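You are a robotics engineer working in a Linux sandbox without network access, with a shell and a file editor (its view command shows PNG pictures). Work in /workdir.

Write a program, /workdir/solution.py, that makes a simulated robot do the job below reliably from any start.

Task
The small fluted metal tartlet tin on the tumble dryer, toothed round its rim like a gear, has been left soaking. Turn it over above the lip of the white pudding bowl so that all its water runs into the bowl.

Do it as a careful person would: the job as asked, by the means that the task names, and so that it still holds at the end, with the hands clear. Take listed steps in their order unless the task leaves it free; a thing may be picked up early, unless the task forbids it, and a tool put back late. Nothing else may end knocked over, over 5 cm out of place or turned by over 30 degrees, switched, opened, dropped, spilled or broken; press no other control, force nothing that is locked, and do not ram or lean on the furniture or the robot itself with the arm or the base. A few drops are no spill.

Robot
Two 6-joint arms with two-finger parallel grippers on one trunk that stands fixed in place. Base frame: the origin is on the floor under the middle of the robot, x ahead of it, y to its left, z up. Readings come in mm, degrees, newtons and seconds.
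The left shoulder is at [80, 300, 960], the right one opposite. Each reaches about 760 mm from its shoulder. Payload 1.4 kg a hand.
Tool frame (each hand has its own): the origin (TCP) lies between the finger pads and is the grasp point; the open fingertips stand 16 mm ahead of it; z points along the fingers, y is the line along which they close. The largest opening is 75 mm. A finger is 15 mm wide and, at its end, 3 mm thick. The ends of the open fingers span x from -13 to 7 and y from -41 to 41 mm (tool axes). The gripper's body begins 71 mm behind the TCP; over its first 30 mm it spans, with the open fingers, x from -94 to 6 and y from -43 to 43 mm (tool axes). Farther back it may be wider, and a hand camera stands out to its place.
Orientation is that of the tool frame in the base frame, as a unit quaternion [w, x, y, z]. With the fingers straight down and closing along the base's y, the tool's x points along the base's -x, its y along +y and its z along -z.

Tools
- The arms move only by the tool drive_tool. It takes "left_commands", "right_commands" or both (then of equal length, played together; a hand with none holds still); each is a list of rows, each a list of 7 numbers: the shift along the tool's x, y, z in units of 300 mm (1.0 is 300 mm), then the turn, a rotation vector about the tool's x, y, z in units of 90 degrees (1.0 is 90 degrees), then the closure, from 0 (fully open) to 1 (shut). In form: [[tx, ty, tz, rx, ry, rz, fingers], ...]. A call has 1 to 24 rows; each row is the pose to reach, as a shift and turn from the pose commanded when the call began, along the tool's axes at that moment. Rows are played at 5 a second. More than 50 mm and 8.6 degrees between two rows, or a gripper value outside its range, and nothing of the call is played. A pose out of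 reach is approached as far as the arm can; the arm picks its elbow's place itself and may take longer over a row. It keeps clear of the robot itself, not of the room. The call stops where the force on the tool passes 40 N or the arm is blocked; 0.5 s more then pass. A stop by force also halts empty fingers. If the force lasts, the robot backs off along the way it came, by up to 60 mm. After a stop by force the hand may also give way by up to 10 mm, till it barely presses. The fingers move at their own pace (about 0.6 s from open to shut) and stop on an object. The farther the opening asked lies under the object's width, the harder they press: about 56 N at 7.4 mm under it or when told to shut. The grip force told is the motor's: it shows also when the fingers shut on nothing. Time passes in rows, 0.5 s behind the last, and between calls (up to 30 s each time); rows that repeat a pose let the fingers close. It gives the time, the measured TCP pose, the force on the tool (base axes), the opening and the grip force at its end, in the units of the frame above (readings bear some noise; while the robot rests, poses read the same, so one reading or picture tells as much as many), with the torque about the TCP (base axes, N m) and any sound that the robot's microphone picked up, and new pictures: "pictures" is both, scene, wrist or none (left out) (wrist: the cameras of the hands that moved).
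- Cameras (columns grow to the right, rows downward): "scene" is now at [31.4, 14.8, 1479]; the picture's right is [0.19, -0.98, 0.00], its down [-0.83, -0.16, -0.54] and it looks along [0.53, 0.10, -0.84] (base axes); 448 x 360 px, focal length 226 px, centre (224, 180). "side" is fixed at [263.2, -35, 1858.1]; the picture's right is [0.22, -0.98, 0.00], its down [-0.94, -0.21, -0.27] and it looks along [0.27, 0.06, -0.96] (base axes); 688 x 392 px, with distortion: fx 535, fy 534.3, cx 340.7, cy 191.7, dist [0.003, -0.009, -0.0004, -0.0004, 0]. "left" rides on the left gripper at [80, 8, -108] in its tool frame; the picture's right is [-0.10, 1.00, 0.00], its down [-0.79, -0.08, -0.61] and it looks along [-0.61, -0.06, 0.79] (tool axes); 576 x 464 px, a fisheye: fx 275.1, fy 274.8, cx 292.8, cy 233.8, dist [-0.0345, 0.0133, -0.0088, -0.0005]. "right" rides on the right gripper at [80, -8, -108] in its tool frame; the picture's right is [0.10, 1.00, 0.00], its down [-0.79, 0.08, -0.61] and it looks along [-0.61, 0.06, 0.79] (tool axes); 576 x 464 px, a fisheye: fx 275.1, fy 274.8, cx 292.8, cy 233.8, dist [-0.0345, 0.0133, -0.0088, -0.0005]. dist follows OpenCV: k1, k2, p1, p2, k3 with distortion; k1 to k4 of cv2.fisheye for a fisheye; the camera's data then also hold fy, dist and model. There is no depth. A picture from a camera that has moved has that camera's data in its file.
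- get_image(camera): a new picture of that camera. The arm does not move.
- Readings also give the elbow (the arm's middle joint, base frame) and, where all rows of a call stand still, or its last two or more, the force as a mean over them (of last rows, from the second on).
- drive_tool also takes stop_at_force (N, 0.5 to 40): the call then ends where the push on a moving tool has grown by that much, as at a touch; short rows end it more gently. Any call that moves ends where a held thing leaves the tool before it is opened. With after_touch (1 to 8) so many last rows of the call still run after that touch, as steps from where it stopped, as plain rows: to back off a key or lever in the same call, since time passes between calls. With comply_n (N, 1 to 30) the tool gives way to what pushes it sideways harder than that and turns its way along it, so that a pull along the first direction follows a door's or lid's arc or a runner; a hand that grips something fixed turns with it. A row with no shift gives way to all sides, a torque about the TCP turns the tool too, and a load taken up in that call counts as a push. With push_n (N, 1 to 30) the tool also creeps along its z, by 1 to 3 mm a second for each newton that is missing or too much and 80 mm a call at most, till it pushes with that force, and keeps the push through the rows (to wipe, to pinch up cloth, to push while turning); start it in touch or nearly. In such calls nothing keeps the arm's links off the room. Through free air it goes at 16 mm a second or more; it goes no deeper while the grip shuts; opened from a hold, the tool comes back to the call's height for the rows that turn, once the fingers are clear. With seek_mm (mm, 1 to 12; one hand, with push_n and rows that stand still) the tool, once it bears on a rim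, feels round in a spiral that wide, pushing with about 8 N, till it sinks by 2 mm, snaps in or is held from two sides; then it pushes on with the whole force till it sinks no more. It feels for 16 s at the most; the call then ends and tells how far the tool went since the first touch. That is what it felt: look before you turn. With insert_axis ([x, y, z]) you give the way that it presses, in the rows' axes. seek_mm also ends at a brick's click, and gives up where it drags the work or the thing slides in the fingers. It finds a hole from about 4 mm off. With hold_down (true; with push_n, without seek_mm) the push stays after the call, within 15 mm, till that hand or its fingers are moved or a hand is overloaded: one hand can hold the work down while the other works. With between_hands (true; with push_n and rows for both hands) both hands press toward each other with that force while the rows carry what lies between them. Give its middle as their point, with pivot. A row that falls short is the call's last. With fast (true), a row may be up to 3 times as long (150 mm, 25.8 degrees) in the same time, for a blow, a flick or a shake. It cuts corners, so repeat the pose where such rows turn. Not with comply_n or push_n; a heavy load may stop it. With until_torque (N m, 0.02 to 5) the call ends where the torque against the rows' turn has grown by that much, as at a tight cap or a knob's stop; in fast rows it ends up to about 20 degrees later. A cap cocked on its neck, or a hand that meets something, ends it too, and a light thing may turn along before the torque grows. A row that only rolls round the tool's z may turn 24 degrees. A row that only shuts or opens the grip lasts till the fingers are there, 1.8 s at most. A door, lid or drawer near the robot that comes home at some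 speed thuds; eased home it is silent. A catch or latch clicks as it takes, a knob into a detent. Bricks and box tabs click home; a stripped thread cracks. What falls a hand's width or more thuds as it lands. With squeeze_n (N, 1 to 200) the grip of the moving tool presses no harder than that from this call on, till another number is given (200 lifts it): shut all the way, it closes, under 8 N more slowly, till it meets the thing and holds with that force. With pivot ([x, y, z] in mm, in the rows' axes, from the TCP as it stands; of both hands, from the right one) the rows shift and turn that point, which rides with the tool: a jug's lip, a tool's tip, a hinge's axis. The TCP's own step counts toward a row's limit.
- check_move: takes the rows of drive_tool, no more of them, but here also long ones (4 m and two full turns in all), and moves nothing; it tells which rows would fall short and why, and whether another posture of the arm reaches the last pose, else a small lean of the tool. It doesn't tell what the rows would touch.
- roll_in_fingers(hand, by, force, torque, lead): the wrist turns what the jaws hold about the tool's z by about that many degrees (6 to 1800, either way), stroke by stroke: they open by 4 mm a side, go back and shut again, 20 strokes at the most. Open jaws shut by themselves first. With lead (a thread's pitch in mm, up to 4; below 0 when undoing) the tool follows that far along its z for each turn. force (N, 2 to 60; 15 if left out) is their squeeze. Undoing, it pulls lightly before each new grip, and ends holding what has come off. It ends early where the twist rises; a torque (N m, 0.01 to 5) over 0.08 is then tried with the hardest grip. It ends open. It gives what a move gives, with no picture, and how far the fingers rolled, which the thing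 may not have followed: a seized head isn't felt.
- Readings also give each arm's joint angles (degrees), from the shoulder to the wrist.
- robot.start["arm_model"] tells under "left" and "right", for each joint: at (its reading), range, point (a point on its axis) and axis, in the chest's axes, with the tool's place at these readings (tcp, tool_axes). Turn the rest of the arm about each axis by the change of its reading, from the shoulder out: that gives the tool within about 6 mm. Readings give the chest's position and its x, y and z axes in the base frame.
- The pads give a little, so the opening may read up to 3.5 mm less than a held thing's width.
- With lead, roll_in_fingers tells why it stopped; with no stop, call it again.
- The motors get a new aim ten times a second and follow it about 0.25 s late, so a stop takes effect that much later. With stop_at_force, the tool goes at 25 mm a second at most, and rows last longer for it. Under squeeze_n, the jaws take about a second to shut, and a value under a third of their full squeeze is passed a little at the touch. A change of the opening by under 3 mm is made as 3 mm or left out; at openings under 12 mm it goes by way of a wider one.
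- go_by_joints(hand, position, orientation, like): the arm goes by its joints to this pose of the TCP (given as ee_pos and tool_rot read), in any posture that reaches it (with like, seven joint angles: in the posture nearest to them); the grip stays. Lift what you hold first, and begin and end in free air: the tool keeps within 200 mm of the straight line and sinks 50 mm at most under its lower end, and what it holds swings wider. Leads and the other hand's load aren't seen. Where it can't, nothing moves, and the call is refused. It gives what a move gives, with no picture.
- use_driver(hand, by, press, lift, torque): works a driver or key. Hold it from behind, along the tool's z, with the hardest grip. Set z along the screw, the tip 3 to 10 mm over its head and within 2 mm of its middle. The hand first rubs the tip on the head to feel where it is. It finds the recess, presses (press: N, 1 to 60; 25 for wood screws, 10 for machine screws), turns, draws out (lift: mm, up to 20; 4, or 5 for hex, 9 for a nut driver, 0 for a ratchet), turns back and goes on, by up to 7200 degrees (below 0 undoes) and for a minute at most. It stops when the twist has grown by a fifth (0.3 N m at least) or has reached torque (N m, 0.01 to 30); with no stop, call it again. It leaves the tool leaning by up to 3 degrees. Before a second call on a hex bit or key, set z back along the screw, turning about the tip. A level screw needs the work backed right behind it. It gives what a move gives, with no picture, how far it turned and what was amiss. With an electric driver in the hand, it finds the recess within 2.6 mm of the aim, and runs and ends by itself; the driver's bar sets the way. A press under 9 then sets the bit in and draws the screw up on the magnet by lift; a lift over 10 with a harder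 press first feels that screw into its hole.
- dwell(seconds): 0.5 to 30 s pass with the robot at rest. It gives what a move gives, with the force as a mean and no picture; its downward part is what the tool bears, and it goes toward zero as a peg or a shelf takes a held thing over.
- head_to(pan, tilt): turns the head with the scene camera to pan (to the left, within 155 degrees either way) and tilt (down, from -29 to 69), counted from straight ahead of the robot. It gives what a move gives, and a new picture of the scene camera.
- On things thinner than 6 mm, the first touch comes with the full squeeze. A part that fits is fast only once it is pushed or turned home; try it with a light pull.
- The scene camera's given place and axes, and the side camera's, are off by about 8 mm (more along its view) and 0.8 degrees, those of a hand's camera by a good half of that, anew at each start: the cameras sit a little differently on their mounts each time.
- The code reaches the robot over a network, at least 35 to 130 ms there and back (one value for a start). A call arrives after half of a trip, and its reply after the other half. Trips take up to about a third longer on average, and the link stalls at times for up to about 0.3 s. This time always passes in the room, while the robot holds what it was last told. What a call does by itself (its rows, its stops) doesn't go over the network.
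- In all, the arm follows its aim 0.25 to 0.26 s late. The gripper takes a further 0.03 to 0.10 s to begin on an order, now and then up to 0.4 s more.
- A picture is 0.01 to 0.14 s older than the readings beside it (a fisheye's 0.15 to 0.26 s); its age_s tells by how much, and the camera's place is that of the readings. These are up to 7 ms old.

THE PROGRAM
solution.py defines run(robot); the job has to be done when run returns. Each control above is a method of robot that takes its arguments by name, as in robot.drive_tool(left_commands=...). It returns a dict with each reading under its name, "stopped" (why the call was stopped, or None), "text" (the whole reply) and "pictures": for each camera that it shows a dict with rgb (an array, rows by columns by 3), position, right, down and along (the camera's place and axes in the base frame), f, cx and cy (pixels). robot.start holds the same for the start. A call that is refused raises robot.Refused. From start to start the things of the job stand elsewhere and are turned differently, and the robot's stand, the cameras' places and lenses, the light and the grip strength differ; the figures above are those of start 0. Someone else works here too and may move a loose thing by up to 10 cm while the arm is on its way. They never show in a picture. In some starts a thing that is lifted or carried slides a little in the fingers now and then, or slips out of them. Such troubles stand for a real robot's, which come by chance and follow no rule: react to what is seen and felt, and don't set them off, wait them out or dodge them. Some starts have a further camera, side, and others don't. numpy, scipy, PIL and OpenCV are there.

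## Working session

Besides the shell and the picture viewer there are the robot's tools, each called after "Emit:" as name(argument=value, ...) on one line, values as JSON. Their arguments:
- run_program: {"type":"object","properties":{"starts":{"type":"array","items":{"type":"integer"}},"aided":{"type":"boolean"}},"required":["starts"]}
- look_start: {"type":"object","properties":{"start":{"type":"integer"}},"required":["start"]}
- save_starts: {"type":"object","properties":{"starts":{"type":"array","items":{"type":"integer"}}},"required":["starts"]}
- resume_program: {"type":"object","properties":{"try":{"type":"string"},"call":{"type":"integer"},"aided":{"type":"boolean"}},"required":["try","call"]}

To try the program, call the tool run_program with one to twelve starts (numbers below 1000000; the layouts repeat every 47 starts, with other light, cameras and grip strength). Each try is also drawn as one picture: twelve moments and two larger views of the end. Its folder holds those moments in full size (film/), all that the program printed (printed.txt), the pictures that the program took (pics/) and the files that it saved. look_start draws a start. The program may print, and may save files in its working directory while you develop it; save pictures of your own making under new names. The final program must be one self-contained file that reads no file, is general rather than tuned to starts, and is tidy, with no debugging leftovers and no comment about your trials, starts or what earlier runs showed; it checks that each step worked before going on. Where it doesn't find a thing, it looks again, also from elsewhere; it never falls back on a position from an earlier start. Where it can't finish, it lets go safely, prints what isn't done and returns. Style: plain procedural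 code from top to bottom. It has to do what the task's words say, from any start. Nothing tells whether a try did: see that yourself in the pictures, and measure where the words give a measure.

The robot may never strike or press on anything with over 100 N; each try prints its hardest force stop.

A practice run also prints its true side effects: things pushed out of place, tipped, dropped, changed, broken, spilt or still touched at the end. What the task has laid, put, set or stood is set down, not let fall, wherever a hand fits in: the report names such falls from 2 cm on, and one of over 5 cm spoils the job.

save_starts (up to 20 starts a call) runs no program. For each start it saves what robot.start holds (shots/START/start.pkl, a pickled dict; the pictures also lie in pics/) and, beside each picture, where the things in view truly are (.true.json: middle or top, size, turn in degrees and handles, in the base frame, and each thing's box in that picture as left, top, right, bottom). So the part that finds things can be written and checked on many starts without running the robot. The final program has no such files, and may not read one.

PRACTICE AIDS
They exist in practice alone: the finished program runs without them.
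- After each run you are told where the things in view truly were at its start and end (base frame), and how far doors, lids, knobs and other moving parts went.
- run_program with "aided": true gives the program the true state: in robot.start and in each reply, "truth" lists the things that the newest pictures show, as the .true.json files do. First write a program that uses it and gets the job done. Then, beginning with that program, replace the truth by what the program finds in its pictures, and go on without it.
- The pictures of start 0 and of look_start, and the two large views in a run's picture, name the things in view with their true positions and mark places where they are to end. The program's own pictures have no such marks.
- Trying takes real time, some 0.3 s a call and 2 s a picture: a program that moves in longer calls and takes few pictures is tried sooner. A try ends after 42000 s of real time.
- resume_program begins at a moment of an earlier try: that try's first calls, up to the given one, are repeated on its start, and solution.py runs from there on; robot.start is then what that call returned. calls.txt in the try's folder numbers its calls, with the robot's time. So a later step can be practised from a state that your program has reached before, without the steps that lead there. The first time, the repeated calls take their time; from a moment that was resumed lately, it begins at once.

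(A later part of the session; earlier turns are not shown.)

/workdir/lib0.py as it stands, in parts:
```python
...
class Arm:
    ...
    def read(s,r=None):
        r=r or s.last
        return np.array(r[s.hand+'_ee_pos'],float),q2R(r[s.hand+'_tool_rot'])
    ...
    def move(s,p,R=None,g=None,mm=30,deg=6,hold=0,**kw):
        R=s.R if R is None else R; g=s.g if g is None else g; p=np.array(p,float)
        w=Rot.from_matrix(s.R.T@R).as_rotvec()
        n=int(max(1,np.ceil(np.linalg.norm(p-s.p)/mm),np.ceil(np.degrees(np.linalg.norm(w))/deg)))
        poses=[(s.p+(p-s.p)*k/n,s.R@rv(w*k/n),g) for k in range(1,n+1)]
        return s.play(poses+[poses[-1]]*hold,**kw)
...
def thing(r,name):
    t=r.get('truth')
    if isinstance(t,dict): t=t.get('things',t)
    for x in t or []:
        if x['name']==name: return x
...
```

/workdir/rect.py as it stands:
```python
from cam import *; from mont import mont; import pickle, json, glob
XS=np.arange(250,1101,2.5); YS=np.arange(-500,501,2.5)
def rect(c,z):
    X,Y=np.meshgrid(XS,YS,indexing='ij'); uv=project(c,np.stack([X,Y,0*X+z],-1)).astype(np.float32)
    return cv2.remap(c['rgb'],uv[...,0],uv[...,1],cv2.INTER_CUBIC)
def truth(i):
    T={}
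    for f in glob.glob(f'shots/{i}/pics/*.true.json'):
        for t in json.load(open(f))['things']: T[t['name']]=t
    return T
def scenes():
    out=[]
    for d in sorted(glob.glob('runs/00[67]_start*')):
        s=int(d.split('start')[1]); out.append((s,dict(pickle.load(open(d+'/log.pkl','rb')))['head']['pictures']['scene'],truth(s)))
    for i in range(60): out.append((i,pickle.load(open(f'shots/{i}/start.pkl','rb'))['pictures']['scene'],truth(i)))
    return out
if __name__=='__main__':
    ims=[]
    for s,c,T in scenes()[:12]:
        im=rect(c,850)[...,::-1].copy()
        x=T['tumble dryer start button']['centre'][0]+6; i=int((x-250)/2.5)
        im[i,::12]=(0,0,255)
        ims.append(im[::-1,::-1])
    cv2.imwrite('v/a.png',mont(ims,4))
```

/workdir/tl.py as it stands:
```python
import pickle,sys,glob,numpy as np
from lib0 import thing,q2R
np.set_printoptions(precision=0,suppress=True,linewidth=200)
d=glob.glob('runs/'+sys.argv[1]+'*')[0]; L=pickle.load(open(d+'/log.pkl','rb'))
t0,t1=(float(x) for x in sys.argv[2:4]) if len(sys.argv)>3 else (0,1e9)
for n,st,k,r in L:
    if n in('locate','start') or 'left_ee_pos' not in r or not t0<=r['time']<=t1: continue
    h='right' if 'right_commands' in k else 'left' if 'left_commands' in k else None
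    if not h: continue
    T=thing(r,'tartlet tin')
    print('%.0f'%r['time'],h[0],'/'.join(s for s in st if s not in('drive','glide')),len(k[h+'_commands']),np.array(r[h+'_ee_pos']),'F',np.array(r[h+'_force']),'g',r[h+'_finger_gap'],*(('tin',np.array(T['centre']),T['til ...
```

```bash
cd /workdir; cat lib0.py; ls runs/009_start42 runs/009_start42/film; cat shots/42/pics/*scene.true.json 2>/dev/null | head -80 || ls shots/42
```

```text
import numpy as np, cv2, pickle, time
from scipy.spatial.transform import Rotation as Rot
np.set_printoptions(precision=1, suppress=True, linewidth=160)
def rv(v): return Rot.from_rotvec(v).as_matrix()
def Rx(a): return rv([np.radians(a),0,0])
def Ry(a): return rv([0,np.radians(a),0])
def Rz(a): return rv([0,0,np.radians(a)])
R0=np.diag([-1.,1,-1])
def q2R(q): return Rot.from_quat([q[1],q[2],q[3],q[0]]).as_matrix()
def R2q(R):
    q=Rot.from_matrix(R).as_quat(); return [float(q[3]),float(q[0]),float(q[1]),float(q[2])]
def ori(yaw,pitch,roll=0): return Rz(yaw)@Ry(pitch-90)@R0@Rz(roll)
SIDE={'left':1,'right':-1}
def ik(hand,p,R):
    s=SIDE[hand]
    W=p-R@np.array([44.,0,166.3])-np.array([60,300.*s,960])
    yaw=np.degrees(np.arctan2(W[1],W[0]))
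    M=Rz(-yaw)@R@R0
    a,b,c=Rot.from_matrix(M).as_euler('YXZ',degrees=True)
    pit=np.radians(a+90)
    r=np.hypot(W[0],W[1])-20-74*np.cos(pit); z=W[2]+74*np.sin(pit)
    d=np.hypot(r,z)
    if d>516.2 or d<60: return None
    el=180-np.degrees(np.arccos((264**2+252.25**2-d*d)/(2*264*252.25)))
    up=np.degrees(np.arctan2(z,r)+np.arccos((264**2+d*d-252.25**2)/(2*264*d)))
    q2=90-up; q4=el+13.75
    q5=(a+180-q2-q4+180)%360-180
    return np.array([-s*yaw,q2,0,q4,q5,90+s*b,s*c])
LO=np.array([-148,-88,-1,2,-88,2,-118.]); HI=np.array([173,118,1,175,88,178,118.])
def margin(q):
    if q is None: return -99
    m=np.minimum(q-LO,HI-q); m[2]=99; m[3]=min(m[3],q[3]-13.75)
    return m.min()
class Arm:
    def __init__(s,robot,hand):
        s.robot=robot; s.hand=hand; s.last=robot.start
        s.p,s.R=s.read(); s.g=0.
    def read(s,r=None):
        r=r or s.last
        return np.array(r[s.hand+'_ee_pos'],float),q2R(r[s.hand+'_tool_rot'])
    def rows(s,poses):
        out=[]
        for p,R,g in poses:
            out.append([float(x) for x in (*(s.R.T@(p-s.p)/300),*(Rot.from_matrix(s.R.T@R).as_rotvec()/(np.pi/2)),g)])
        return out
    def play(s,poses,**kw):
        pics=kw.pop('pictures','none')
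        for i in range(0,len(poses),24):
            ch=poses[i:i+24]
            s.last=s.robot.drive_tool(**{s.hand+'_commands':s.rows(ch)},pictures=pics if i+24>=len(poses) else 'none',**kw)
            s.p,s.R,s.g=ch[-1]
            if s.last['stopped']:
                print('STOPPED',s.last['stopped']); s.p,s.R=s.read(); break
        return s.last
    def move(s,p,R=None,g=None,mm=30,deg=6,hold=0,**kw):
        R=s.R if R is None else R; g=s.g if g is None else g; p=np.array(p,float)
        w=Rot.from_matrix(s.R.T@R).as_rotvec()
        n=int(max(1,np.ceil(np.linalg.norm(p-s.p)/mm),np.ceil(np.degrees(np.linalg.norm(w))/deg)))
        poses=[(s.p+(p-s.p)*k/n,s.R@rv(w*k/n),g) for k in range(1,n+1)]
        return s.play(poses+[poses[-1]]*hold,**kw)
    def show(s,tag=''):
        p,R=s.read(); r=s.last
        print(tag,'t',r['time'],'cmd',s.p,'err',p-s.p,'rot err',np.degrees(Rot.from_matrix(R@s.R.T).as_rotvec()),'F',r[s.hand+'_force'],'gap',r[s.hand+'_finger_gap'],r[s.hand+'_grasp_force'],'q',r[s.hand+'_joint angles'])
def thing(r,name):
    t=r.get('truth')
    if isinstance(t,dict): t=t.get('things',t)
    for x in t or []:
        if x['name']==name: return x
LOG=[]
def keep(tag,r):
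    LOG.append((tag,r)); pickle.dump(LOG,open('log.pkl','wb'))
def settle(A,p,R,tol=1.5,n=4,**kw):
    for i in range(n):
        pr,Rr=A.read(); e=p-pr; w=Rot.from_matrix(R@Rr.T).as_rotvec()
        if np.abs(e).max()<tol and np.degrees(np.linalg.norm(w))<1: break
        A.move(A.p+e,rv(w)@A.R,mm=8,**kw)
    pr,Rr=A.read()
    print('  settle',i,'err',pr-p,np.degrees(Rot.from_matrix(Rr@R.T).as_rotvec()),'off',A.p-p)
def goto(A,p,R,**kw):
    A.move(p,R,**kw); settle(A,p,R)
def step(A,d,**kw):
    return A.move(A.p+np.array(d,float),**kw)
def snap(A,tag):
    r=A.robot.get_image(camera=A.hand); rr=dict(A.last); rr.update(pictures=r['pictures'],truth=r.get('truth')); rr['hand']=A.hand
    keep(tag,rr); t=thing(rr,'tartlet tin')
    p,R=A.read()
    if t: print(tag,'t',A.last['time'],'tin',t['centre'],'yaw',t['yaw'],'tilt',t['tilt'],'in hand',R.T@(np.array(t['centre'])-p),'gap',A.last[A.hand+'_finger_gap'])
    else: print(tag,'no tin')
    return rr
runs/009_start42:
calls.txt
film
film.png
log.pkl
notes.txt
pics
printed.txt
solution.py

runs/009_start42/film:
00_0s.png
01_22s.png
02_35s.png
03_52s.png
04_71s.png
05_93s.png
06_113s.png
07_132s.png
08_158s.png
09_183s.png
10_228s.png
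11_269s.png
{"time_s": 0.0, "things": [{"name": "tartlet tin", "centre": [739.0, 178.0, 863.0], "size": [66.0, 57.0, 25.0], "yaw": 97.0, "tilt": 0, "foot_top_z": [850.0, 875.0], "box": [191, 154, 206, 167]}, {"name": "pudding bowl", "centre": [745.0, -288.0, 880.0], "size": [148.0, 148.0, 59.0], "yaw": -17.0, "tilt": 0, "foot_top_z": [850.0, 909.0], "box": [289, 149, 325, 175]}, {"name": "washing machine start button", "centre": [414.0, 295.0, 760.0], "handles": [[412.0, 295.0, 760.0]], "moves": "slides", "axis": [1.0, 0.0, 0.0], "now": -0.0, "shut_open": [0.0, 2.0]}, {"name": "tumble dryer start button", "centre": [394.0, -335.0, 760.0], "handles": [[392.0, -335.0, 760.0]], "moves": "slides", "axis": [1.0, 0.0, 0.0], "now": -0.0, "shut_open": [0.0, 2.0]}, {"name": "tumble dryer power button", "centre": [394.0, -230.0, 760.0], "handles": [[392.0, -230.0, 760.0]], "moves": "slides", "axis": [1.0, 0.0, 0.0], "now": -0.0, "shut_open": [0.0, 2.0]}, {"name": "washing machine power button", "centre": [414.0, 400.0, 760.0], "handles": [[412.0, 400.0, 760.0]], "moves": "slides", "axis": [1.0, 0.0, 0.0], "now": -0.0, "shut_open": [0.0, 2.0]}, {"name": "tumble dryer water tank", "centre": [468.0, 108.0, 768.0], "handles": [[372.0, 110.0, 751.0]], "moves": "slides", "axis": [-1.0, 0.0, 0.0], "now": 0.0, "shut_open": [0.0, 200.0], "box": [174, 232, 233, 254]}, {"name": "tumble dryer program dial", "centre": [386.0, -75.0, 776.0], "handles": [[384.0, -75.0, 776.0]], "moves": "turns", "axis": [1.0, 0.0, 0.0], "pivot": [396.0, -75.0, 776.0], "now": -0.0, "shut_open": [0.0, 315.0], "box": [247, 244, 261, 255]}, {"name": "washing machine program dial", "centre": [406.0, 555.0, 776.0], "handles": [[404.0, 555.0, 776.0]], "moves": "turns", "axis": [1.0, 0.0, 0.0], "pivot": [416.0, 555.0, 776.0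], "now": -0.0, "shut_open": [0.0, 315.0], "box": [90, 227, 96, 236]}, {"name": "sock", "centre": [669.0, 398.0, 855.0], "corners": [[850.0, 313.0, 853.0], [849.0, 393.0, 855.0], [526.0, 527.0, 859.0], [515.0, 464.0, 855.0]], "top_z": 864.0, "own_corners": [[526.0, 527.0, 859.0], [603.0, 336.0, 852.0], [850.0, 313.0, 853.0], [849.0, 393.0, 855.0]], "lies_open": 1.0, "neck": [621.0, 418.0, 852.0], "box": [101, 144, 175, 197]}]}
```

```bash
cd /workdir; sed -n 28,52p runs/009_start42/calls.txt | cut -c1-160; python tl.py 009_start42 85 300 | cut -c1-150 | grep -v park | grep -v find_tin
```

```text
28 42.4 s drive_tool
29 43.2 s drive_tool
30 43.3 s get_image
31 46.8 s drive_tool
32 49.0 s drive_tool
33 49.8 s drive_tool
34 50.8 s drive_tool
35 51.8 s drive_tool
36 52.7 s drive_tool
37 52.8 s get_image
38 57.1 s drive_tool
39 58.9 s drive_tool
40 61.1 s drive_tool
41 62.3 s drive_tool
42 64.9 s drive_tool
43 66.0 s head_to
44 71.1 s drive_tool
45 71.9 s drive_tool
46 72.0 s get_image
47 73.2 s drive_tool
48 75.4 s drive_tool
49 76.2 s drive_tool
50 77.0 s drive_tool
51 77.8 s drive_tool
52 78.6 s drive_tool
85 l pick_up/trim 5 [627. 144. 884.] F [-8.  2. -1.] g 75.0 tin [633. 143. 863.] 0 145.0
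86 l pick_up/trim 1 [627. 145. 882.] F [-1. -1.  2.] g 75.0 tin [633. 143. 863.] 0 145.0
87 l pick_up/trim 1 [626. 144. 880.] F [ 2. -0.  2.] g 75.0 tin [633. 143. 863.] 0 145.0
90 l pick_up/work_fingers 8 [625. 145. 876.] F [-1.  0.  1.] g 58.0 tin [639. 141. 863.] 0 157.0
92 l pick_up/trim 8 [621. 148. 896.] F [-3. -0. -3.] g 58.0 tin [634. 142. 881.] 2 157.0
94 l pick_up/trim 5 [624. 145. 915.] F [ 3. -1. -2.] g 58.0 tin [638. 142. 900.] 1 157.0
98 l set_down/carry/travel 12 [500. 120. 911.] F [-1.  1. -2.] g 34.6 tin [507. 137. 863.] 0 175.0
100 l let_go/work_fingers 4 [500. 121. 911.] F [-0.  0. -0.] g 75.0 tin [507. 137. 863.] 0 175.0
102 l let_go 8 [477. 130. 973.] F [-1.  1. -2.] g 75.0 tin [507. 137. 863.] 0 175.0
141 r pick_up/travel 1 [463. 109. 984.] F [-1. -2. -0.] g 75.0 tin [507. 137. 863.] 0 175.0
143 r pick_up/trim 7 [469. 115. 938.] F [-0.  0.  2.] g 75.0 tin [507. 137. 863.] 0 175.0
144 r pick_up/trim 2 [466. 113. 929.] F [0. 0. 1.] g 75.0 tin [507. 137. 863.] 0 175.0
146 r pick_up/trim 5 [466. 110. 889.] F [0. 0. 3.] g 75.0 tin [507. 137. 863.] 0 175.0
148 r pick_up/trim 6 [493. 134. 888.] F [-4. -3.  0.] g 75.0 tin [507. 137. 863.] 0 175.0
148 r pick_up/trim 1 [495. 139. 888.] F [-3. -2.  1.] g 75.0 tin [507. 137. 863.] 0 175.0
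150 r pick_up/trim 1 [496. 138. 888.] F [-3. -3. -0.] g 75.0 tin [507. 137. 863.] 0 175.0
150 r pick_up/trim 1 [495. 138. 887.] F [ 2.  3. -0.] g 75.0 tin [507. 137. 863.] 0 175.0
151 r pick_up/trim 1 [494. 138. 887.] F [ 3.  3. -1.] g 75.0 tin [507. 137. 863.] 0 175.0
152 r pick_up/trim 1 [493. 136. 886.] F [ 4.  4. -1.] g 75.0 tin [507. 137. 863.] 0 175.0
153 r pick_up/trim 1 [493. 136. 886.] F [-1. -1. -2.] g 75.0 tin [507. 137. 863.] 0 175.0
156 r pick_up/work_fingers 8 [493. 137. 889.] F [3. 3. 0.] g 57.4 tin [508. 139. 863.] 0 170.0
158 r pick_up/trim 8 [493. 136. 924.] F [-1. -0. -3.] g 57.4 tin [507. 139. 898.] 1 170.0
159 r pick_up/trim 2 [493. 137. 928.] F [-0.  0. -2.] g 57.4 tin [508. 139. 903.] 0 170.0
163 r find_bowl/carry/trim 14 [ 496.  138. 1050.] F [4. 4. 1.] g 26.3 tin [474. 115. 863.] 0 -177.0
165 r let_go/work_fingers 4 [ 496.  138. 1049.] F [1. 1. 0.] g 75.0 tin [474. 115. 863.] 0 -177.0
167 r let_go 8 [ 478.  121. 1124.] F [-3. -4. -3.] g 75.0 tin [474. 115. 863.] 0 -177.0
178 r pick_up/travel 1 [435.  87. 986.] F [-4. -5. -3.] g 75.0 tin [474. 115. 863.] 0 -177.0
180 r pick_up/trim 7 [434.  92. 937.] F [3. 1. 2.] g 75.0 tin [474. 115. 863.] 0 -177.0
181 r pick_up/trim 1 [432.  90. 930.] F [3. 3. 1.] g 75.0 tin [474. 115. 863.] 0 -177.0
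183 r pick_up/trim 5 [430.  87. 893.] F [-1. -0.  2.] g 75.0 tin [474. 115. 863.] 0 -177.0
185 r pick_up/trim 6 [459. 113. 885.] F [-6. -4.  1.] g 75.0 tin [474. 115. 863.] 0 -177.0
186 r pick_up/trim 1 [460. 116. 889.] F [-6. -6.  0.] g 75.0 tin [474. 115. 863.] 0 -177.0
189 r pick_up/work_fingers 8 [460. 116. 889.] F [-1. -2.  1.] g 56.8 tin [478. 121. 863.] 0 168.0
193 r pick_up/trim 8 [458. 115. 916.] F [-3. -3. -0.] g 18.1 tin [456. 110. 863.] 0 145.0
195 r let_go/work_fingers 4 [459. 115. 916.] F [ 2.  2. -0.] g 75.0 tin [456. 110. 863.] 0 145.0
197 r let_go 8 [440.  97. 977.] F [ 2. -0. -1.] g 75.0 tin [456. 110. 863.] 0 145.0
210 r pick_up/travel 1 [414.  82. 990.] F [-4. -6. -3.] g 75.0 tin [456. 110. 863.] 0 145.0
212 r pick_up/trim 8 [419.  85. 936.] F [-1. -1.  3.] g 75.0 tin [456. 110. 863.] 0 145.0
213 r pick_up/trim 1 [415.  84. 930.] F [1. 1. 2.] g 75.0 tin [456. 110. 863.] 0 145.0
213 r pick_up/trim 1 [415.  84. 928.] F [ 1. -0. -0.] g 75.0 tin [456. 110. 863.] 0 145.0
214 r pick_up/trim 1 [415.  83. 929.] F [ 0.  1. -0.] g 75.0 tin [456. 110. 863.] 0 145.0
215 r pick_up/trim 1 [415.  84. 929.] F [4. 5. 0.] g 75.0 tin [456. 110. 863.] 0 145.0
217 r pick_up/trim 5 [415.  83. 902.] F [-2. -1.  2.] g 75.0 tin [456. 110. 863.] 0 145.0
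218 r pick_up/trim 2 [415.  83. 890.] F [1. 1. 2.] g 75.0 tin [456. 110. 863.] 0 145.0
220 r pick_up/trim 6 [441. 110. 886.] F [-6. -6. -0.] g 75.0 tin [456. 110. 863.] 0 145.0
221 r pick_up/trim 1 [444. 111. 889.] F [-4. -3.  1.] g 75.0 tin [456. 110. 863.] 0 145.0
224 r pick_up/work_fingers 8 [444. 111. 889.] F [-3. -4.  1.] g 63.8 tin [455. 110. 863.] 0 145.0
226 r pick_up/trim 8 [443. 108. 913.] F [-1. -0. -4.] g 63.8 tin [453. 107. 885.] 2 145.0
228 r pick_up/trim 4 [444. 111. 930.] F [ 2.  1. -2.] g 63.8 tin [455. 109. 902.] 0 145.0
231 r find_bowl/carry/trim 14 [ 445.  112. 1078.] F [ 1.  0. -1.] g 63.8 tin [ 458.  112. 1050.] 3 145.0
232 r find_bowl/carry/trim 2 [ 444.  111. 1073.] F [-4. -4. -3.] g 63.8 tin [ 456.  110. 1046.] 2 145.0
233 r find_bowl/carry/trim 1 [ 444.  112. 1068.] F [-3. -4. -0.] g 63.8 tin [ 456.  110. 1042.] 2 145.0
237 r find_bowl/carry/travel 17 [ 510.  -76. 1058.] F [4. 2. 2.] g 63.8 tin [ 520.  -76. 1032.] 1 124.0
241 r find_bowl/carry/travel 17 [ 570. -266. 1068.] F [-3.  0. -1.] g 63.8 tin [ 580. -263. 1043.] 2 102.0
242 r find_bowl/carry/travel/trim 1 [ 572. -270. 1065.] F [-5.  0. -2.] g 63.8 tin [ 582. -268. 1040.] 2 101.0
246 r pour/carry/travel 14 [ 701. -258.  977.] F [-2. -1.  0.] g 63.8 tin [ 711. -257.  951.] 3 99.0
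247 r pour/carry/travel/trim 1 [ 702. -258.  972.] F [-4.  0.  0.] g 63.8 tin [ 711. -258.  947.] 2 98.0
248 r pour/carry/trim 2 [ 702. -257.  964.] F [ 4. -0.  3.] g 63.8 tin [ 712. -258.  939.] 2 98.0
250 r pour 6 [ 708. -252.  967.] F [-16.  -2.  -4.] g 63.8 tin [ 715. -249.  940.] 14 85.0
252 r pour 6 [ 719. -257.  971.] F [-12.  -1.  -2.] g 63.8 tin [ 720. -252.  937.] 28 68.0
253 r pour 6 [ 727. -261.  968.] F [ 1. -1.  0.] g 63.8 tin [ 737. -255.  941.] 42 50.0
255 r pour 6 [ 726. -271.  969.] F [15.  0.  0.] g 63.8 tin [ 740. -264.  941.] 57 31.0
257 r pour 6 [ 724. -280.  975.] F [ 7.  0. -0.] g 63.8 tin [ 742. -273.  949.] 71 8.0
259 r pour 6 [ 720. -289.  980.] F [10. -1. -2.] g 63.8 tin [ 743. -285.  955.] 86 -33.0
260 r pour 6 [ 716. -285.  989.] F [ 0. -0.  0.] g 44.2 tin [ 739. -283.  870.] 173 -9.0
262 r let_go/work_fingers 4 [ 716. -286.  989.] F [ 1. -0. -0.] g 75.0 tin [ 743. -287.  867.] 180 -10.0
264 r let_go 8 [ 694. -285. 1053.] F [ 8. -0. -1.] g 75.0 tin [ 743. -287.  867.] 180 -10.0
```

```bash
cd /workdir; python tl.py 009_start38 25 300 | cut -c1-150 | grep -v park | grep -v find_tin;  cat runs/009_start38/notes.txt | cut -c1-170
```

```text
28 r pick_up/work_fingers 8 [436.  10. 870.] F [-2. -1.  1.] g 65.0 tin [444.  18. 863.] 0 -53.0
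30 r pick_up/trim 8 [433.   8. 896.] F [-0. -0. -4.] g 65.0 tin [441.  15. 888.] 2 -53.0
31 r pick_up/trim 3 [435.  11. 908.] F [ 0. -1. -2.] g 65.0 tin [444.  17. 901.] 0 -53.0
35 r find_bowl/carry/trim 14 [ 438.   12. 1044.] F [ 0. -1. -2.] g 65.0 tin [ 446.   19. 1037.] 1 -54.0
40 r find_bowl/carry/travel 21 [ 606. -156. 1043.] F [-5. -0. -2.] g 65.0 tin [ 614. -151. 1037.] 2 -75.0
40 r find_bowl/carry/travel/trim 1 [ 611. -158. 1043.] F [-4. -1. -2.] g 65.0 tin [ 618. -153. 1038.] 2 -76.0
44 r pour/carry/travel 12 [ 711. -115.  954.] F [-10.  -4.  -0.] g 65.0 tin [ 719. -113.  948.] 2 -76.0
45 r pour/carry/travel/trim 1 [ 715. -114.  954.] F [-11.  -3.  -1.] g 65.0 tin [ 723. -111.  948.] 2 -76.0
45 r pour/carry/trim 1 [ 716. -110.  955.] F [ 2. -0.  1.] g 65.0 tin [ 724. -107.  948.] 1 -76.0
46 r pour/carry/trim 1 [ 715. -112.  949.] F [-2. -1.  1.] g 65.0 tin [ 723. -108.  942.] 1 -76.0
48 r pour 6 [ 715. -110.  947.] F [-16.  -3.  -2.] g 65.0 tin [ 722. -103.  939.] 17 -82.0
50 r pour 6 [ 722. -108.  958.] F [-11.  -2.  -1.] g 64.5 tin [ 728. -102.  949.] 27 -90.0
52 r pour 6 [ 730. -112.  962.] F [6. 2. 1.] g 64.5 tin [ 735. -103.  951.] 42 -104.0
54 r pour 6 [ 736. -114.  951.] F [-8. -1. -2.] g 64.5 tin [ 741. -104.  941.] 57 -123.0
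56 r pour 6 [ 740. -124.  954.] F [11.  2. -0.] g 64.5 tin [ 746. -112.  944.] 72 -148.0
58 r pour 6 [ 741. -138.  964.] F [-2. -0.  0.] g 41.3 tin [ 740. -122.  867.] 0 27.0
60 r let_go/work_fingers 4 [ 741. -138.  964.] F [ 0.  0. -0.] g 74.6 tin [ 740. -122.  867.] 0 27.0
62 r let_go 8 [ 719. -141. 1028.] F [ 6.  1. -0.] g 74.6 tin [ 740. -122.  867.] 0 27.0
10 survey (array([448.,  32.]), array([ 752., -120.]), array([404., 280.]), 164)
10 plan right 35.55 16 None
16 see find_tin tin d [-11.7  -7.3  -3. ] turn [3.9 3.7 0. ] 0.79
20 see pick_up tin d [-0.7 -1.9 -0. ] turn [-1.5  0.2  0. ] 0.84
31 see pick_up/update_hold tin d [ 0.1 -1.3  0.7] turn [-0.5 -1.7 -0. ] 1.0
40 see find_bowl/update_hold tin d [-0.1 -0.   0.1] turn [ 0.4  0.3 -0. ] 1.0
40 see find_bowl lip d [ 1.8 -0.8 -2.6] turn [-1.7 -0.4  0. ] 0.94
58 STOPPED ['pour', 'drive'] stopped in row 6 (right hand): the held thing left the tool; the commanded pose is now the measured one
67 survey None
68 survey None
70 survey None
70 end
```

```bash
cd /workdir; cat > e5.py <<'EOF'
SQ=20; DEEP=0; DOWN=0
def rel(A,tag):
    t=thing(A.last,'tartlet tin'); p,R=A.read(); h=R[:,2].copy(); h[2]=0; h/=np.linalg.norm(h); d=np.array(t['centre'])-p
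    print(tag,'t%.0f'%A.last['time'],'fwd %.0f lat %.0f up %.0f'%(d@h,d@np.cross([0,0,1],h),d[2]),'tilt',t['tilt'],'yaw',t['yaw'],'gap',A.last[A.hand+'_finger_gap'],A.last[A.hand+'_grasp_force'])
def run(robot):
    A=Arm(robot,'left'); rel(A,'start')
    h=A.R[:,2].copy(); h[2]=0; h/=np.linalg.norm(h)
    A.move(A.p,g=1.,hold=7,squeeze_n=SQ); rel(A,'grip')
    A.move(A.p+[0,0,45],mm=5); rel(A,'lift')
    for i in range(5):
        A.last=robot.dwell(seconds=4); rel(A,'rest')
    for i in range(10):
        A.move(A.p+[-14,-3,0],mm=7); rel(A,'move')
        if A.last['stopped']: return
EOF
cat lib0.py e5.py > solution.py
```

```text
(no output)
```

Emit:
resume_program(try="009_start42", call=29, aided=true)

```text
start 42: the program ran to its end; ended at 80 s after 13 calls; force stops 0; side effects: spilled 12 ml or g; something was spilt; picture: runs/010_start42/film.png
truly, at the start (base frame, mm): tartlet tin middle [739.0, 178.0, 863.0], turned 97.0 degrees; pudding bowl middle [745.0, -288.0, 880.0], turned -17.0 degrees; washing machine start button middle [414.0, 295.0, 760.0], slid to -0.0 (shut 0.0, open 2.0); tumble dryer start button middle [394.0, -335.0, 760.0], slid to -0.0 (shut 0.0, open 2.0); tumble dryer power button middle [394.0, -230.0, 760.0], slid to -0.0 (shut 0.0, open 2.0); washing machine power button middle [414.0, 400.0, 760.0], slid to -0.0 (shut 0.0, open 2.0); tumble dryer water tank middle [468.0, 108.0, 768.0], slid to 0.0 (shut 0.0, open 200.0); tumble dryer program dial middle [386.0, -75.0, 776.0], turned to -0.0 degrees (shut 0.0, open 315.0); washing machine program dial middle [406.0, 555.0, 776.0], turned to -0.0 degrees (shut 0.0, open 315.0); sock middle [669.0, 398.0, 855.0], its own corners (two of the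 hem, then the upper outer ends) [[526.0, 527.0, 859.0], [603.0, 336.0, 852.0], [850.0, 313.0, 853.0], [849.0, 393.0, 855.0]], the middle of its top edge [621.0, 418.0, 852.0], 100% lying open
truly, at the end (base frame, mm): tartlet tin middle [632.0, 160.0, 863.0], turned 114.0 degrees; pudding bowl middle [745.0, -288.0, 880.0], turned -17.0 degrees; sock middle [669.0, 398.0, 855.0], its own corners (two of the hem, then the upper outer ends) [[526.0, 527.0, 859.0], [603.0, 336.0, 852.0], [850.0, 313.0, 853.0], [849.0, 393.0, 855.0]], the middle of its top edge [621.0, 418.0, 852.0], 100% lying open; tumble dryer water tank middle [468.0, 108.0, 768.0], slid to 0.0 (shut 0.0, open 200.0); egg cup middle [879.0, 100.0, 877.0], turned -180.0 degrees; tumble dryer start button middle [394.0, -335.0, 760.0], slid to -0.0 (shut 0.0, open 2.0); washing machine start button middle [414.0, 295.0, 760.0], slid to -0.0 (shut 0.0, open 2.0); tumble dryer power button middle [394.0, -230.0, 760.0], slid to -0.0 (shut 0.0, open 2.0); washing machine power button middle [414.0, 400.0, 760.0], slid to -0.0 (shut 0.0, open 2.0); tumble dryer program dial middle [386.0, -75.0, 776.0], turned to -0.0 degrees (shut 0.0, open 315.0)
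truly, parts that move: washing machine start button slides from 0 (shut) to 2 (open) mm: -0 at the start, -0 to -0 on the way, -0 at the end; tumble dryer start button slides from 0 (shut) to 2 (open) mm: -0 at the start, -0 to -0 on the way, -0 at the end; tumble dryer power button slides from 0 (shut) to 2 (open) mm: -0 at the start, -0 to -0 on the way, -0 at the end; washing machine power button slides from 0 (shut) to 2 (open) mm: -0 at the start, -0 to -0 on the way, -0 at the end; tumble dryer water tank slides from 0 (shut) to 200 (open) mm: 0 at the start, 0 to 0 on the way, 0 at the end; tumble dryer program dial turns from 0 (shut) to 315 (open) degrees: -0 at the start, -0 to -0 on the way, -0 at the end; washing machine program dial turns from 0 (shut) to 315 (open) degrees: -0 at the start, -0 to -0 on the way, -0 at the end
start t43 fwd 8 lat 0 up -15 tilt 0 yaw 97.0 gap 75.0 0.1
grip t46 fwd 13 lat 0 up -15 tilt 0 yaw 108.0 gap 56.8 18.2
lift t49 fwd 14 lat -0 up -16 tilt 0 yaw 108.0 gap 56.8 18.3
rest t53 fwd 14 lat -0 up -15 tilt 0 yaw 108.0 gap 56.8 17.9
rest t58 fwd 14 lat -0 up -15 tilt 1 yaw 108.0 gap 56.8 18.0
rest t63 fwd 14 lat -0 up -15 tilt 1 yaw 108.0 gap 56.8 18.0
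rest t67 fwd 14 lat -0 up -15 tilt 1 yaw 108.0 gap 56.8 18.4
rest t72 fwd 14 lat -0 up -15 tilt 1 yaw 108.0 gap 56.8 17.3
move t73 fwd 14 lat 3 up -17 tilt 2 yaw 108.0 gap 56.8 17.8
move t74 fwd 14 lat 2 up -17 tilt 2 yaw 108.0 gap 56.8 18.2
move t75 fwd 13 lat 2 up -17 tilt 2 yaw 108.0 gap 56.8 18.4
move t77 fwd 13 lat 2 up -17 tilt 2 yaw 108.0 gap 56.8 18.4
move t78 fwd 13 lat 2 up -16 tilt 2 yaw 108.0 gap 56.8 17.9
STOPPED stopped in row 3 (left hand): the held thing left the tool; the commanded pose is now the measured one
move t80 fwd -15 lat -6 up -46 tilt 0 yaw 114.0 gap 25.4 0.1
```

```bash
cd /workdir; cat > e5.py <<'EOF'
SQ=20; DEEP=8; DOWN=0
def rel(A,tag):
    t=thing(A.last,'tartlet tin'); p,R=A.read(); h=R[:,2].copy(); h[2]=0; h/=np.linalg.norm(h); d=np.array(t['centre'])-p
    print(tag,'t%.0f'%A.last['time'],p.round(),'fwd %.0f lat %.0f up %.0f'%(d@h,d@np.cross([0,0,1],h),d[2]),'tilt',t['tilt'],'yaw',t['yaw'],'gap',A.last[A.hand+'_finger_gap'],A.last[A.hand+'_grasp_force'])
def run(robot):
    A=Arm(robot,'left'); rel(A,'start')
    h=A.R[:,2].copy(); h[2]=0; h/=np.linalg.norm(h)
    A.move(A.p+h*DEEP+[0,0,2-DOWN],mm=4); rel(A,'deep')
    A.move(A.p,g=1.,hold=7,squeeze_n=SQ); rel(A,'grip')
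    A.move(A.p+[0,0,45],mm=5); rel(A,'lift')
    for i in range(20):
        A.move(A.p+[-14,-3,0] if i<14 else A.p+[14,3,0],mm=7); rel(A,'move')
        if A.last['stopped']: return
EOF
cat lib0.py e5.py > solution.py
```

```text
(no output)
```

Emit:
resume_program(try="009_start42", call=29, aided=true)

```text
start 42: the program ran to its end; ended at 74 s after 23 calls; force stops 0; side effects: tartlet tin is still touched; picture: runs/011_start42/film.png
truly, at the start (base frame, mm): tartlet tin middle [739.0, 178.0, 863.0], turned 97.0 degrees; pudding bowl middle [745.0, -288.0, 880.0], turned -17.0 degrees; washing machine start button middle [414.0, 295.0, 760.0], slid to -0.0 (shut 0.0, open 2.0); tumble dryer start button middle [394.0, -335.0, 760.0], slid to -0.0 (shut 0.0, open 2.0); tumble dryer power button middle [394.0, -230.0, 760.0], slid to -0.0 (shut 0.0, open 2.0); washing machine power button middle [414.0, 400.0, 760.0], slid to -0.0 (shut 0.0, open 2.0); tumble dryer water tank middle [468.0, 108.0, 768.0], slid to 0.0 (shut 0.0, open 200.0); tumble dryer program dial middle [386.0, -75.0, 776.0], turned to -0.0 degrees (shut 0.0, open 315.0); washing machine program dial middle [406.0, 555.0, 776.0], turned to -0.0 degrees (shut 0.0, open 315.0); sock middle [669.0, 398.0, 855.0], its own corners (two of the hem, then the upper outer ends) [[526.0, 527.0, 859.0], [603.0, 336.0, 852.0], [850.0, 313.0, 853.0], [849.0, 393.0, 855.0]], the middle of its top edge [621.0, 418.0, 852.0], 100% lying open
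truly, at the end (base frame, mm): tartlet tin middle [620.0, 150.0, 894.0], turned 111.0 degrees; pudding bowl middle [745.0, -288.0, 880.0], turned -17.0 degrees; tumble dryer water tank middle [468.0, 108.0, 768.0], slid to 0.0 (shut 0.0, open 200.0); sock middle [669.0, 398.0, 855.0], its own corners (two of the hem, then the upper outer ends) [[526.0, 527.0, 859.0], [603.0, 336.0, 852.0], [850.0, 313.0, 853.0], [849.0, 393.0, 855.0]], the middle of its top edge [621.0, 418.0, 852.0], 100% lying open; egg cup middle [879.0, 100.0, 877.0], turned -180.0 degrees; tumble dryer start button middle [394.0, -335.0, 760.0], slid to -0.0 (shut 0.0, open 2.0); tumble dryer power button middle [394.0, -230.0, 760.0], slid to -0.0 (shut 0.0, open 2.0); tumble dryer program dial middle [386.0, -75.0, 776.0], turned to -0.0 degrees (shut 0.0, open 315.0)
truly, parts that move: washing machine start button slides from 0 (shut) to 2 (open) mm: -0 at the start, -0 to -0 on the way, -0 at the end; tumble dryer start button slides from 0 (shut) to 2 (open) mm: -0 at the start, -0 to -0 on the way, -0 at the end; tumble dryer power button slides from 0 (shut) to 2 (open) mm: -0 at the start, -0 to -0 on the way, -0 at the end; washing machine power button slides from 0 (shut) to 2 (open) mm: -0 at the start, -0 to -0 on the way, -0 at the end; tumble dryer water tank slides from 0 (shut) to 200 (open) mm: 0 at the start, 0 to 0 on the way, 0 at the end; tumble dryer program dial turns from 0 (shut) to 315 (open) degrees: -0 at the start, -0 to -0 on the way, -0 at the end; washing machine program dial turns from 0 (shut) to 315 (open) degrees: -0 at the start, -0 to -0 on the way, -0 at the end
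start t43 [731. 179. 878.] fwd 8 lat 0 up -15 tilt 0 yaw 97.0 gap 75.0 0.1
deep t45 [738. 178. 880.] fwd 0 lat 0 up -17 tilt 0 yaw 97.0 gap 75.0 0.0
grip t48 [739. 178. 879.] fwd -0 lat 1 up -16 tilt 1 yaw 111.0 gap 56.3 17.6
lift t50 [735. 178. 910.] fwd 2 lat 1 up -16 tilt 1 yaw 111.0 gap 56.3 17.6
move t51 [720. 178. 892.] fwd -1 lat 4 up -17 tilt 3 yaw 111.0 gap 56.3 17.6
move t53 [706. 177. 892.] fwd -0 lat 3 up -17 tilt 3 yaw 111.0 gap 56.3 17.2
move t54 [692. 173. 894.] fwd -1 lat 3 up -17 tilt 3 yaw 111.0 gap 56.3 18.4
move t55 [679. 170. 894.] fwd -0 lat 3 up -18 tilt 3 yaw 111.0 gap 56.3 17.6
move t56 [664. 166. 895.] fwd -1 lat 3 up -17 tilt 3 yaw 111.0 gap 56.3 17.7
move t57 [651. 163. 896.] fwd -0 lat 3 up -16 tilt 3 yaw 111.0 gap 56.2 17.9
move t59 [637. 159. 896.] fwd -0 lat 3 up -17 tilt 3 yaw 111.0 gap 56.2 18.3
move t60 [623. 156. 897.] fwd -1 lat 3 up -17 tilt 3 yaw 111.0 gap 56.2 17.5
move t61 [610. 152. 897.] fwd -0 lat 3 up -17 tilt 3 yaw 111.0 gap 56.2 16.8
move t62 [596. 149. 899.] fwd -1 lat 2 up -17 tilt 3 yaw 111.0 gap 56.2 17.6
move t63 [582. 146. 899.] fwd -1 lat 2 up -17 tilt 3 yaw 111.0 gap 56.2 17.7
move t65 [568. 143. 900.] fwd -1 lat 2 up -17 tilt 3 yaw 111.0 gap 56.2 18.1
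move t66 [554. 140. 900.] fwd -0 lat 2 up -17 tilt 3 yaw 111.0 gap 56.2 17.9
move t67 [539. 136. 900.] fwd -0 lat 2 up -17 tilt 3 yaw 111.0 gap 56.2 17.9
move t68 [550. 136. 909.] fwd -1 lat -1 up -16 tilt 1 yaw 111.0 gap 56.2 17.7
move t69 [565. 139. 909.] fwd -0 lat -0 up -16 tilt 1 yaw 111.0 gap 56.2 17.5
move t71 [579. 142. 908.] fwd -1 lat -1 up -16 tilt 1 yaw 111.0 gap 56.2 17.8
move t72 [594. 146. 909.] fwd -1 lat -0 up -16 tilt 1 yaw 111.0 gap 56.2 17.8
move t73 [608. 149. 908.] fwd -0 lat -1 up -15 tilt 1 yaw 111.0 gap 56.2 18.2
move t74 [620. 150. 909.] fwd -0 lat -0 up -15 tilt 1 yaw 111.0 gap 56.2 17.6
```

```bash
cd /workdir
sed -i 's/^SQ=20; DEEP=8; DOWN=0/SQ=56; DEEP=0; DOWN=0/; s/for i in range(20):/for i in range(11):/' e5.py; cat lib0.py e5.py > solution.py
```

```text
(no output)
```

Emit:
resume_program(try="009_start42", call=29, aided=true)

```text
start 42: the program ran to its end; ended at 62 s after 14 calls; force stops 0; side effects: tartlet tin is still touched; picture: runs/012_start42/film.png
truly, at the start (base frame, mm): tartlet tin middle [739.0, 178.0, 863.0], turned 97.0 degrees; pudding bowl middle [745.0, -288.0, 880.0], turned -17.0 degrees; washing machine start button middle [414.0, 295.0, 760.0], slid to -0.0 (shut 0.0, open 2.0); tumble dryer start button middle [394.0, -335.0, 760.0], slid to -0.0 (shut 0.0, open 2.0); tumble dryer power button middle [394.0, -230.0, 760.0], slid to -0.0 (shut 0.0, open 2.0); washing machine power button middle [414.0, 400.0, 760.0], slid to -0.0 (shut 0.0, open 2.0); tumble dryer water tank middle [468.0, 108.0, 768.0], slid to 0.0 (shut 0.0, open 200.0); tumble dryer program dial middle [386.0, -75.0, 776.0], turned to -0.0 degrees (shut 0.0, open 315.0); washing machine program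 dial middle [406.0, 555.0, 776.0], turned to -0.0 degrees (shut 0.0, open 315.0); sock middle [669.0, 398.0, 855.0], its own corners (two of the hem, then the upper outer ends) [[526.0, 527.0, 859.0], [603.0, 336.0, 852.0], [850.0, 313.0, 853.0], [849.0, 393.0, 855.0]], the middle of its top edge [621.0, 418.0, 852.0], 100% lying open
truly, at the end (base frame, mm): tartlet tin middle [591.0, 147.0, 894.0], turned 112.0 degrees; pudding bowl middle [745.0, -288.0, 880.0], turned -17.0 degrees; tumble dryer water tank middle [468.0, 108.0, 768.0], slid to 0.0 (shut 0.0, open 200.0); sock middle [669.0, 398.0, 855.0], its own corners (two of the hem, then the upper outer ends) [[526.0, 527.0, 859.0], [603.0, 336.0, 852.0], [850.0, 313.0, 853.0], [849.0, 393.0, 855.0]], the middle of its top edge [621.0, 418.0, 852.0], 100% lying open; tumble dryer start button middle [394.0, -335.0, 760.0], slid to -0.0 (shut 0.0, open 2.0); egg cup middle [879.0, 100.0, 877.0], turned -180.0 degrees; tumble dryer program dial middle [386.0, -75.0, 776.0], turned to -0.0 degrees (shut 0.0, open 315.0); tumble dryer power button middle [394.0, -230.0, 760.0], slid to -0.0 (shut 0.0, open 2.0)
truly, parts that move: washing machine start button slides from 0 (shut) to 2 (open) mm: -0 at the start, -0 to -0 on the way, -0 at the end; tumble dryer start button slides from 0 (shut) to 2 (open) mm: -0 at the start, -0 to -0 on the way, -0 at the end; tumble dryer power button slides from 0 (shut) to 2 (open) mm: -0 at the start, -0 to -0 on the way, -0 at the end; washing machine power button slides from 0 (shut) to 2 (open) mm: -0 at the start, -0 to -0 on the way, -0 at the end; tumble dryer water tank slides from 0 (shut) to 200 (open) mm: 0 at the start, 0 to 0 on the way, 0 at the end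; tumble dryer program dial turns from 0 (shut) to 315 (open) degrees: -0 at the start, -0 to -0 on the way, -0 at the end; washing machine program dial turns from 0 (shut) to 315 (open) degrees: -0 at the start, -0 to -0 on the way, -0 at the end
start t43 [731. 179. 878.] fwd 8 lat 0 up -15 tilt 0 yaw 97.0 gap 75.0 0.1
deep t44 [730. 178. 878.] fwd 9 lat 1 up -15 tilt 0 yaw 97.0 gap 75.0 0.0
grip t46 [730. 179. 879.] fwd 16 lat 1 up -15 tilt 3 yaw 112.0 gap 56.0 50.3
lift t49 [730. 180. 920.] fwd 16 lat -0 up -15 tilt 3 yaw 112.0 gap 56.0 49.7
move t50 [715. 180. 904.] fwd 15 lat 3 up -18 tilt 4 yaw 112.0 gap 56.0 49.8
move t51 [701. 178. 904.] fwd 15 lat 2 up -17 tilt 4 yaw 112.0 gap 56.0 49.8
move t52 [685. 174. 905.] fwd 15 lat 2 up -17 tilt 4 yaw 112.0 gap 56.0 50.2
move t54 [673. 171. 905.] fwd 15 lat 2 up -17 tilt 4 yaw 112.0 gap 56.0 49.1
move t55 [659. 167. 907.] fwd 15 lat 2 up -18 tilt 4 yaw 112.0 gap 56.0 49.7
move t56 [645. 163. 907.] fwd 15 lat 2 up -17 tilt 4 yaw 112.0 gap 56.0 50.1
move t57 [631. 160. 908.] fwd 15 lat 2 up -17 tilt 4 yaw 112.0 gap 56.0 49.9
move t58 [617. 156. 908.] fwd 14 lat 2 up -17 tilt 4 yaw 112.0 gap 56.0 50.4
move t60 [604. 152. 908.] fwd 14 lat 2 up -17 tilt 4 yaw 112.0 gap 56.0 49.0
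move t61 [590. 149. 910.] fwd 15 lat 1 up -17 tilt 4 yaw 112.0 gap 56.0 49.8
move t62 [576. 147. 910.] fwd 14 lat 2 up -16 tilt 4 yaw 112.0 gap 56.0 49.9
```

```bash
cd /workdir; python tl.py 009_start9 10 70 | cut -c1-150 | grep -v park;  cat runs/009_start9/notes.txt | cut -c1-170; cat t8.py; python - <<'EOF'
import json,glob,numpy as np
for i in range(47):
    t=json.load(open(glob.glob(f'shots/{i}/pics/*scene.true.json')[0]))['things']
    g={x['name']:x for x in t}
    a=np.array(g['tartlet tin']['centre'][:2]); b=np.array(g['pudding bowl']['centre'][:2])
    d=lambda p,s: np.hypot(p[0]-60,p[1]-300*s)
    print(i,a.astype(int),b.astype(int),'tin L%.0f R%.0f bowl L%.0f R%.0f'%(d(a,1),d(a,-1),d(b,1),d(b,-1)), end=' | ' if i%2==0 else '\n')
EOF
```

```text
16 l find_tin/travel 16 [649. 116. 976.] F [-14.   4.  -3.] g 75.1 tin [715.  84. 863.] 0 160.0
17 l pick_up/travel 2 [671. 101. 956.] F [-5.  2. -1.] g 75.1 tin [715.  84. 863.] 0 160.0
20 l pick_up/trim 7 [676.  98. 918.] F [-1.  1.  2.] g 75.1 tin [715.  84. 863.] 0 160.0
20 l pick_up/trim 2 [675.  98. 906.] F [1. 0. 1.] g 75.1 tin [715.  84. 863.] 0 160.0
22 l pick_up/trim 5 [674.  98. 870.] F [2. 0. 1.] g 75.1 tin [715.  84. 863.] 0 160.0
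24 l pick_up/trim 6 [684.  95. 841.] F [10. -4. -2.] g 75.1 tin [715.  84. 863.] 0 160.0
26 l pick_up/trim 6 [694.  92. 880.] F [ 2. -1. -0.] g 75.1 tin [715.  84. 863.] 0 160.0
27 l pick_up/trim 3 [695.  91. 881.] F [-5.  3. -0.] g 75.1 tin [715.  84. 863.] 0 160.0
29 l pick_up/trim 3 [688.  94. 868.] F [-4.  0. -0.] g 75.1 tin [715.  84. 863.] 0 160.0
30 l pick_up/trim 4 [689.  95. 868.] F [ 1. -1.  1.] g 75.1 tin [715.  84. 863.] 0 160.0
32 l pick_up/trim 5 [691.  95. 870.] F [-2.  0.  1.] g 75.1 tin [715.  84. 863.] 0 160.0
33 l pick_up/trim 4 [695.  94. 874.] F [-6.  1. -1.] g 75.1 tin [715.  84. 863.] 0 160.0
35 l pick_up/trim 4 [685.  98. 862.] F [ 4. -1. -0.] g 75.1 tin [715.  84. 863.] 0 160.0
36 l pick_up/trim 5 [690.  97. 868.] F [ 0. -1. -1.] g 75.1 tin [715.  84. 863.] 0 160.0
38 l pick_up/trim 5 [692.  96. 870.] F [-3.  1. -1.] g 75.1 tin [715.  84. 863.] 0 160.0
39 l let_go/work_fingers 4 [692.  96. 870.] F [-6.  1. -1.] g 75.1 tin [715.  84. 863.] 0 160.0
42 l let_go 8 [668. 105. 934.] F [-8.  2. -2.] g 75.1 tin [715.  84. 863.] 0 160.0
2 TEXT left hand out of reach, approached as far as the arm can: row 7 (row 7: joint 4 at its end (1 is at the shoulder); short by 4.0 mm and 0.0 degrees)
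11 survey (array([708.,  96.]), array([780., -76.]), array([344., 268.]), 147)
11 plan left -17.47 40 [399.  -72.  874.3]
16 see find_tin tin d [  9.5  -7.3 -13.4] turn [ 2.8  2.1 -0. ] 0.98
20 see pick_up tin d [-2.1  1.2  2.7] turn [0.7 1.7 0. ] 1.0
22 see pick_up tin d [-0.6 -0.1 -0.3] turn [-0.4 -1.  -0. ] 1.0
30 see pick_up tin d [6.9 0.9 1.7] turn [-0.6 -0.8 -0. ] 1.0
47 survey (array([708.,  92.]), array([780., -76.]), array([344., 268.]), 148)
47 end
for f in ('p1_geom','p2_see','p2b_scene','p2c_wrist','p3_plan'): exec(open(f+'.py').read())
import time,lib0
from rect import truth
np.set_printoptions(precision=0,suppress=True)
arms=[dict(hand=h,shoulder=np.array([60.,300*s,960]),offset=np.zeros(3),lean=np.eye(3)) for h,s in SIDE.items()]
def PM(w):
    for al in (25,50,75):
        p=plan_move(w,arms,lambda a,pt:plan_tipping(w,a,planned_hold(pt),al) is not None)
        if p: return p
for i in range(47):
    T=truth(i); T.update(truth(i+47) if i<13 else {})
    b=T.get('tumble dryer start button',{'centre':[394,-335]})['centre']; e=T.get('egg cup')
    w=dict(tin=np.array([*T['tartlet tin']['centre'][:2],RIM_LEVEL]),bowl=np.array([*T['pudding bowl']['centre'][:2],LIP_LEVEL]),corner=np.array([b[0]+6,b[1]+535,TOP]),
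      clutter=np.concatenate([ring(r)+e['centre'] for r in (8,16,23)]) if e else [])
    t=time.time()
    p=PM(w)
    if p is None: print(i,'NO PLAN',w['tin'],w['bowl']); continue
    s=f"{i} {p[0]['hand'][0]} sw{p[1]-bearing(p[0],w['tin']):.0f} p{p[2]}"
    if p[3] is not None:
        w['tin']=p[3]; p=PM(w); s+=f" RELAY {(w['tin']-w['corner'])[:2]} {p[0]['hand'][0]} sw{p[1]-bearing(p[0],w['tin']):.0f} p{p[2]}"
    path=plan_pour(w,p[0],planned_hold(p[2])); h=planned_hold(p[2]); c=path[34][0]+path[34][1]@h[0]
    print(s,'z%.0f'%path[-1][0][2],'sw',round(turn_between(np.eye(3),np.eye(3))[0]+np.degrees(np.arctan2(path[-1][1][1,2],path[-1][1][0,2]))-bearing(p[0],w['bowl'])),'off %.0f'%np.hypot(*(c-w['bowl'])[:2]),'tilt %.0f'%np.degrees(np.arccos((path[-1][1]@h[1])[2,2])),'%.1fs'%(time.time()-t),end=' | ')
0 [557 162] [554   2] tin L516 R679 bowl L577 R579 | 1 [391 120] [ 539 -125] tin L377 R535 bowl L640 R510
2 [699 111] [628 -83] tin L666 R760 bowl L685 R608 | 3 [501  51] [ 634 -288] tin L506 R564 bowl L822 R574
4 [529 101] [ 595 -151] tin L509 R617 bowl L700 R555 | 5 [559  59] [773 -77] tin L554 R615 bowl L807 R747
6 [391 -83] [ 578 -240] tin L506 R396 bowl L748 R521 | 7 [504  84] [ 506 -116] tin L494 R587 bowl L610 R482
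8 [489 124] [ 608 -205] tin L464 R603 bowl L745 R556 | 9 [715  84] [784 -85] tin L690 R759 bowl L820 R755
10 [632  83] [ 733 -151] tin L612 R688 bowl L810 R689 | 11 [440  33] [ 477 -213] tin L464 R505 bowl L661 R426
12 [449 -66] [ 462 -247] tin L534 R454 bowl L679 R405 | 13 [525  76] [703 -21] tin L516 R598 bowl L719 R701
14 [608  48] [ 600 -255] tin L603 R649 bowl L774 R542 | 15 [634 141] [731 -83] tin L596 R724 bowl L773 R705
16 [581 148] [ 469 -126] tin L543 R687 bowl L591 R444 | 17 [578 134] [585 -16] tin L544 R676 bowl L613 R597
18 [518  52] [ 636 -146] tin L521 R578 bowl L728 R596 | 19 [465  -4] [613 -96] tin L506 R502 bowl L680 R589
20 [443 184] [ 560 -268] tin L400 R617 bowl L757 R501 | 21 [626 222] [497 -30] tin L571 R770 bowl L548 R514
22 [538  78] [656 -70] tin L527 R609 bowl L702 R639 | 23 [679 115] [ 630 -110] tin L646 R745 bowl L702 R601
24 [503 157] [629  56] tin L466 R636 bowl L619 R671 | 25 [642 158] [ 675 -246] tin L599 R741 bowl L822 R617
26 [520 137] [607 -19] tin L488 R634 bowl L633 R615 | 27 [516 219] [ 542 -140] tin L463 R691 bowl L653 R508
28 [628 171] [608  -1] tin L582 R738 bowl L625 R624 | 29 [539 -77] [ 658 -219] tin L610 R528 bowl L792 R603
30 [476  83] [425 -95] tin L469 R565 bowl L538 R419 | 31 [669 179] [ 563 -143] tin L621 R775 bowl L670 R527
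32 [506 169] [ 614 -123] tin L465 R647 bowl L697 R582 | 33 [544  83] [ 699 -125] tin L530 R617 bowl L767 R663
34 [640 -37] [ 766 -232] tin L671 R637 bowl L884 R709 | 35 [651 211] [711  -2] tin L598 R781 bowl L718 R716
36 [644 139] [ 575 -122] tin L606 R731 bowl L666 R545 | 37 [461 -85] [ 447 -259] tin L556 R455 bowl L680 R389
38 [441  21] [ 739 -128] tin L472 R498 bowl L803 R700 | 39 [573 121] [ 557 -124] tin L543 R664 bowl L653 R527
40 [523 147] [ 803 -117] tin L488 R644 bowl L852 R765 | 41 [454 151] [ 571 -223] tin L421 R599 bowl L731 R517
42 [739 178] [ 745 -288] tin L690 R830 bowl L903 R685 | 43 [615 116] [ 675 -242] tin L585 R694 bowl L820 R618
44 [630  20] [ 523 -196] tin L635 R654 bowl L679 R475 | 45 [561 -72] [ 487 -239] tin L624 R550 bowl L688 R431
46 [412  62] [485 -96] tin L425 R505 bowl L581 R471 | 
```

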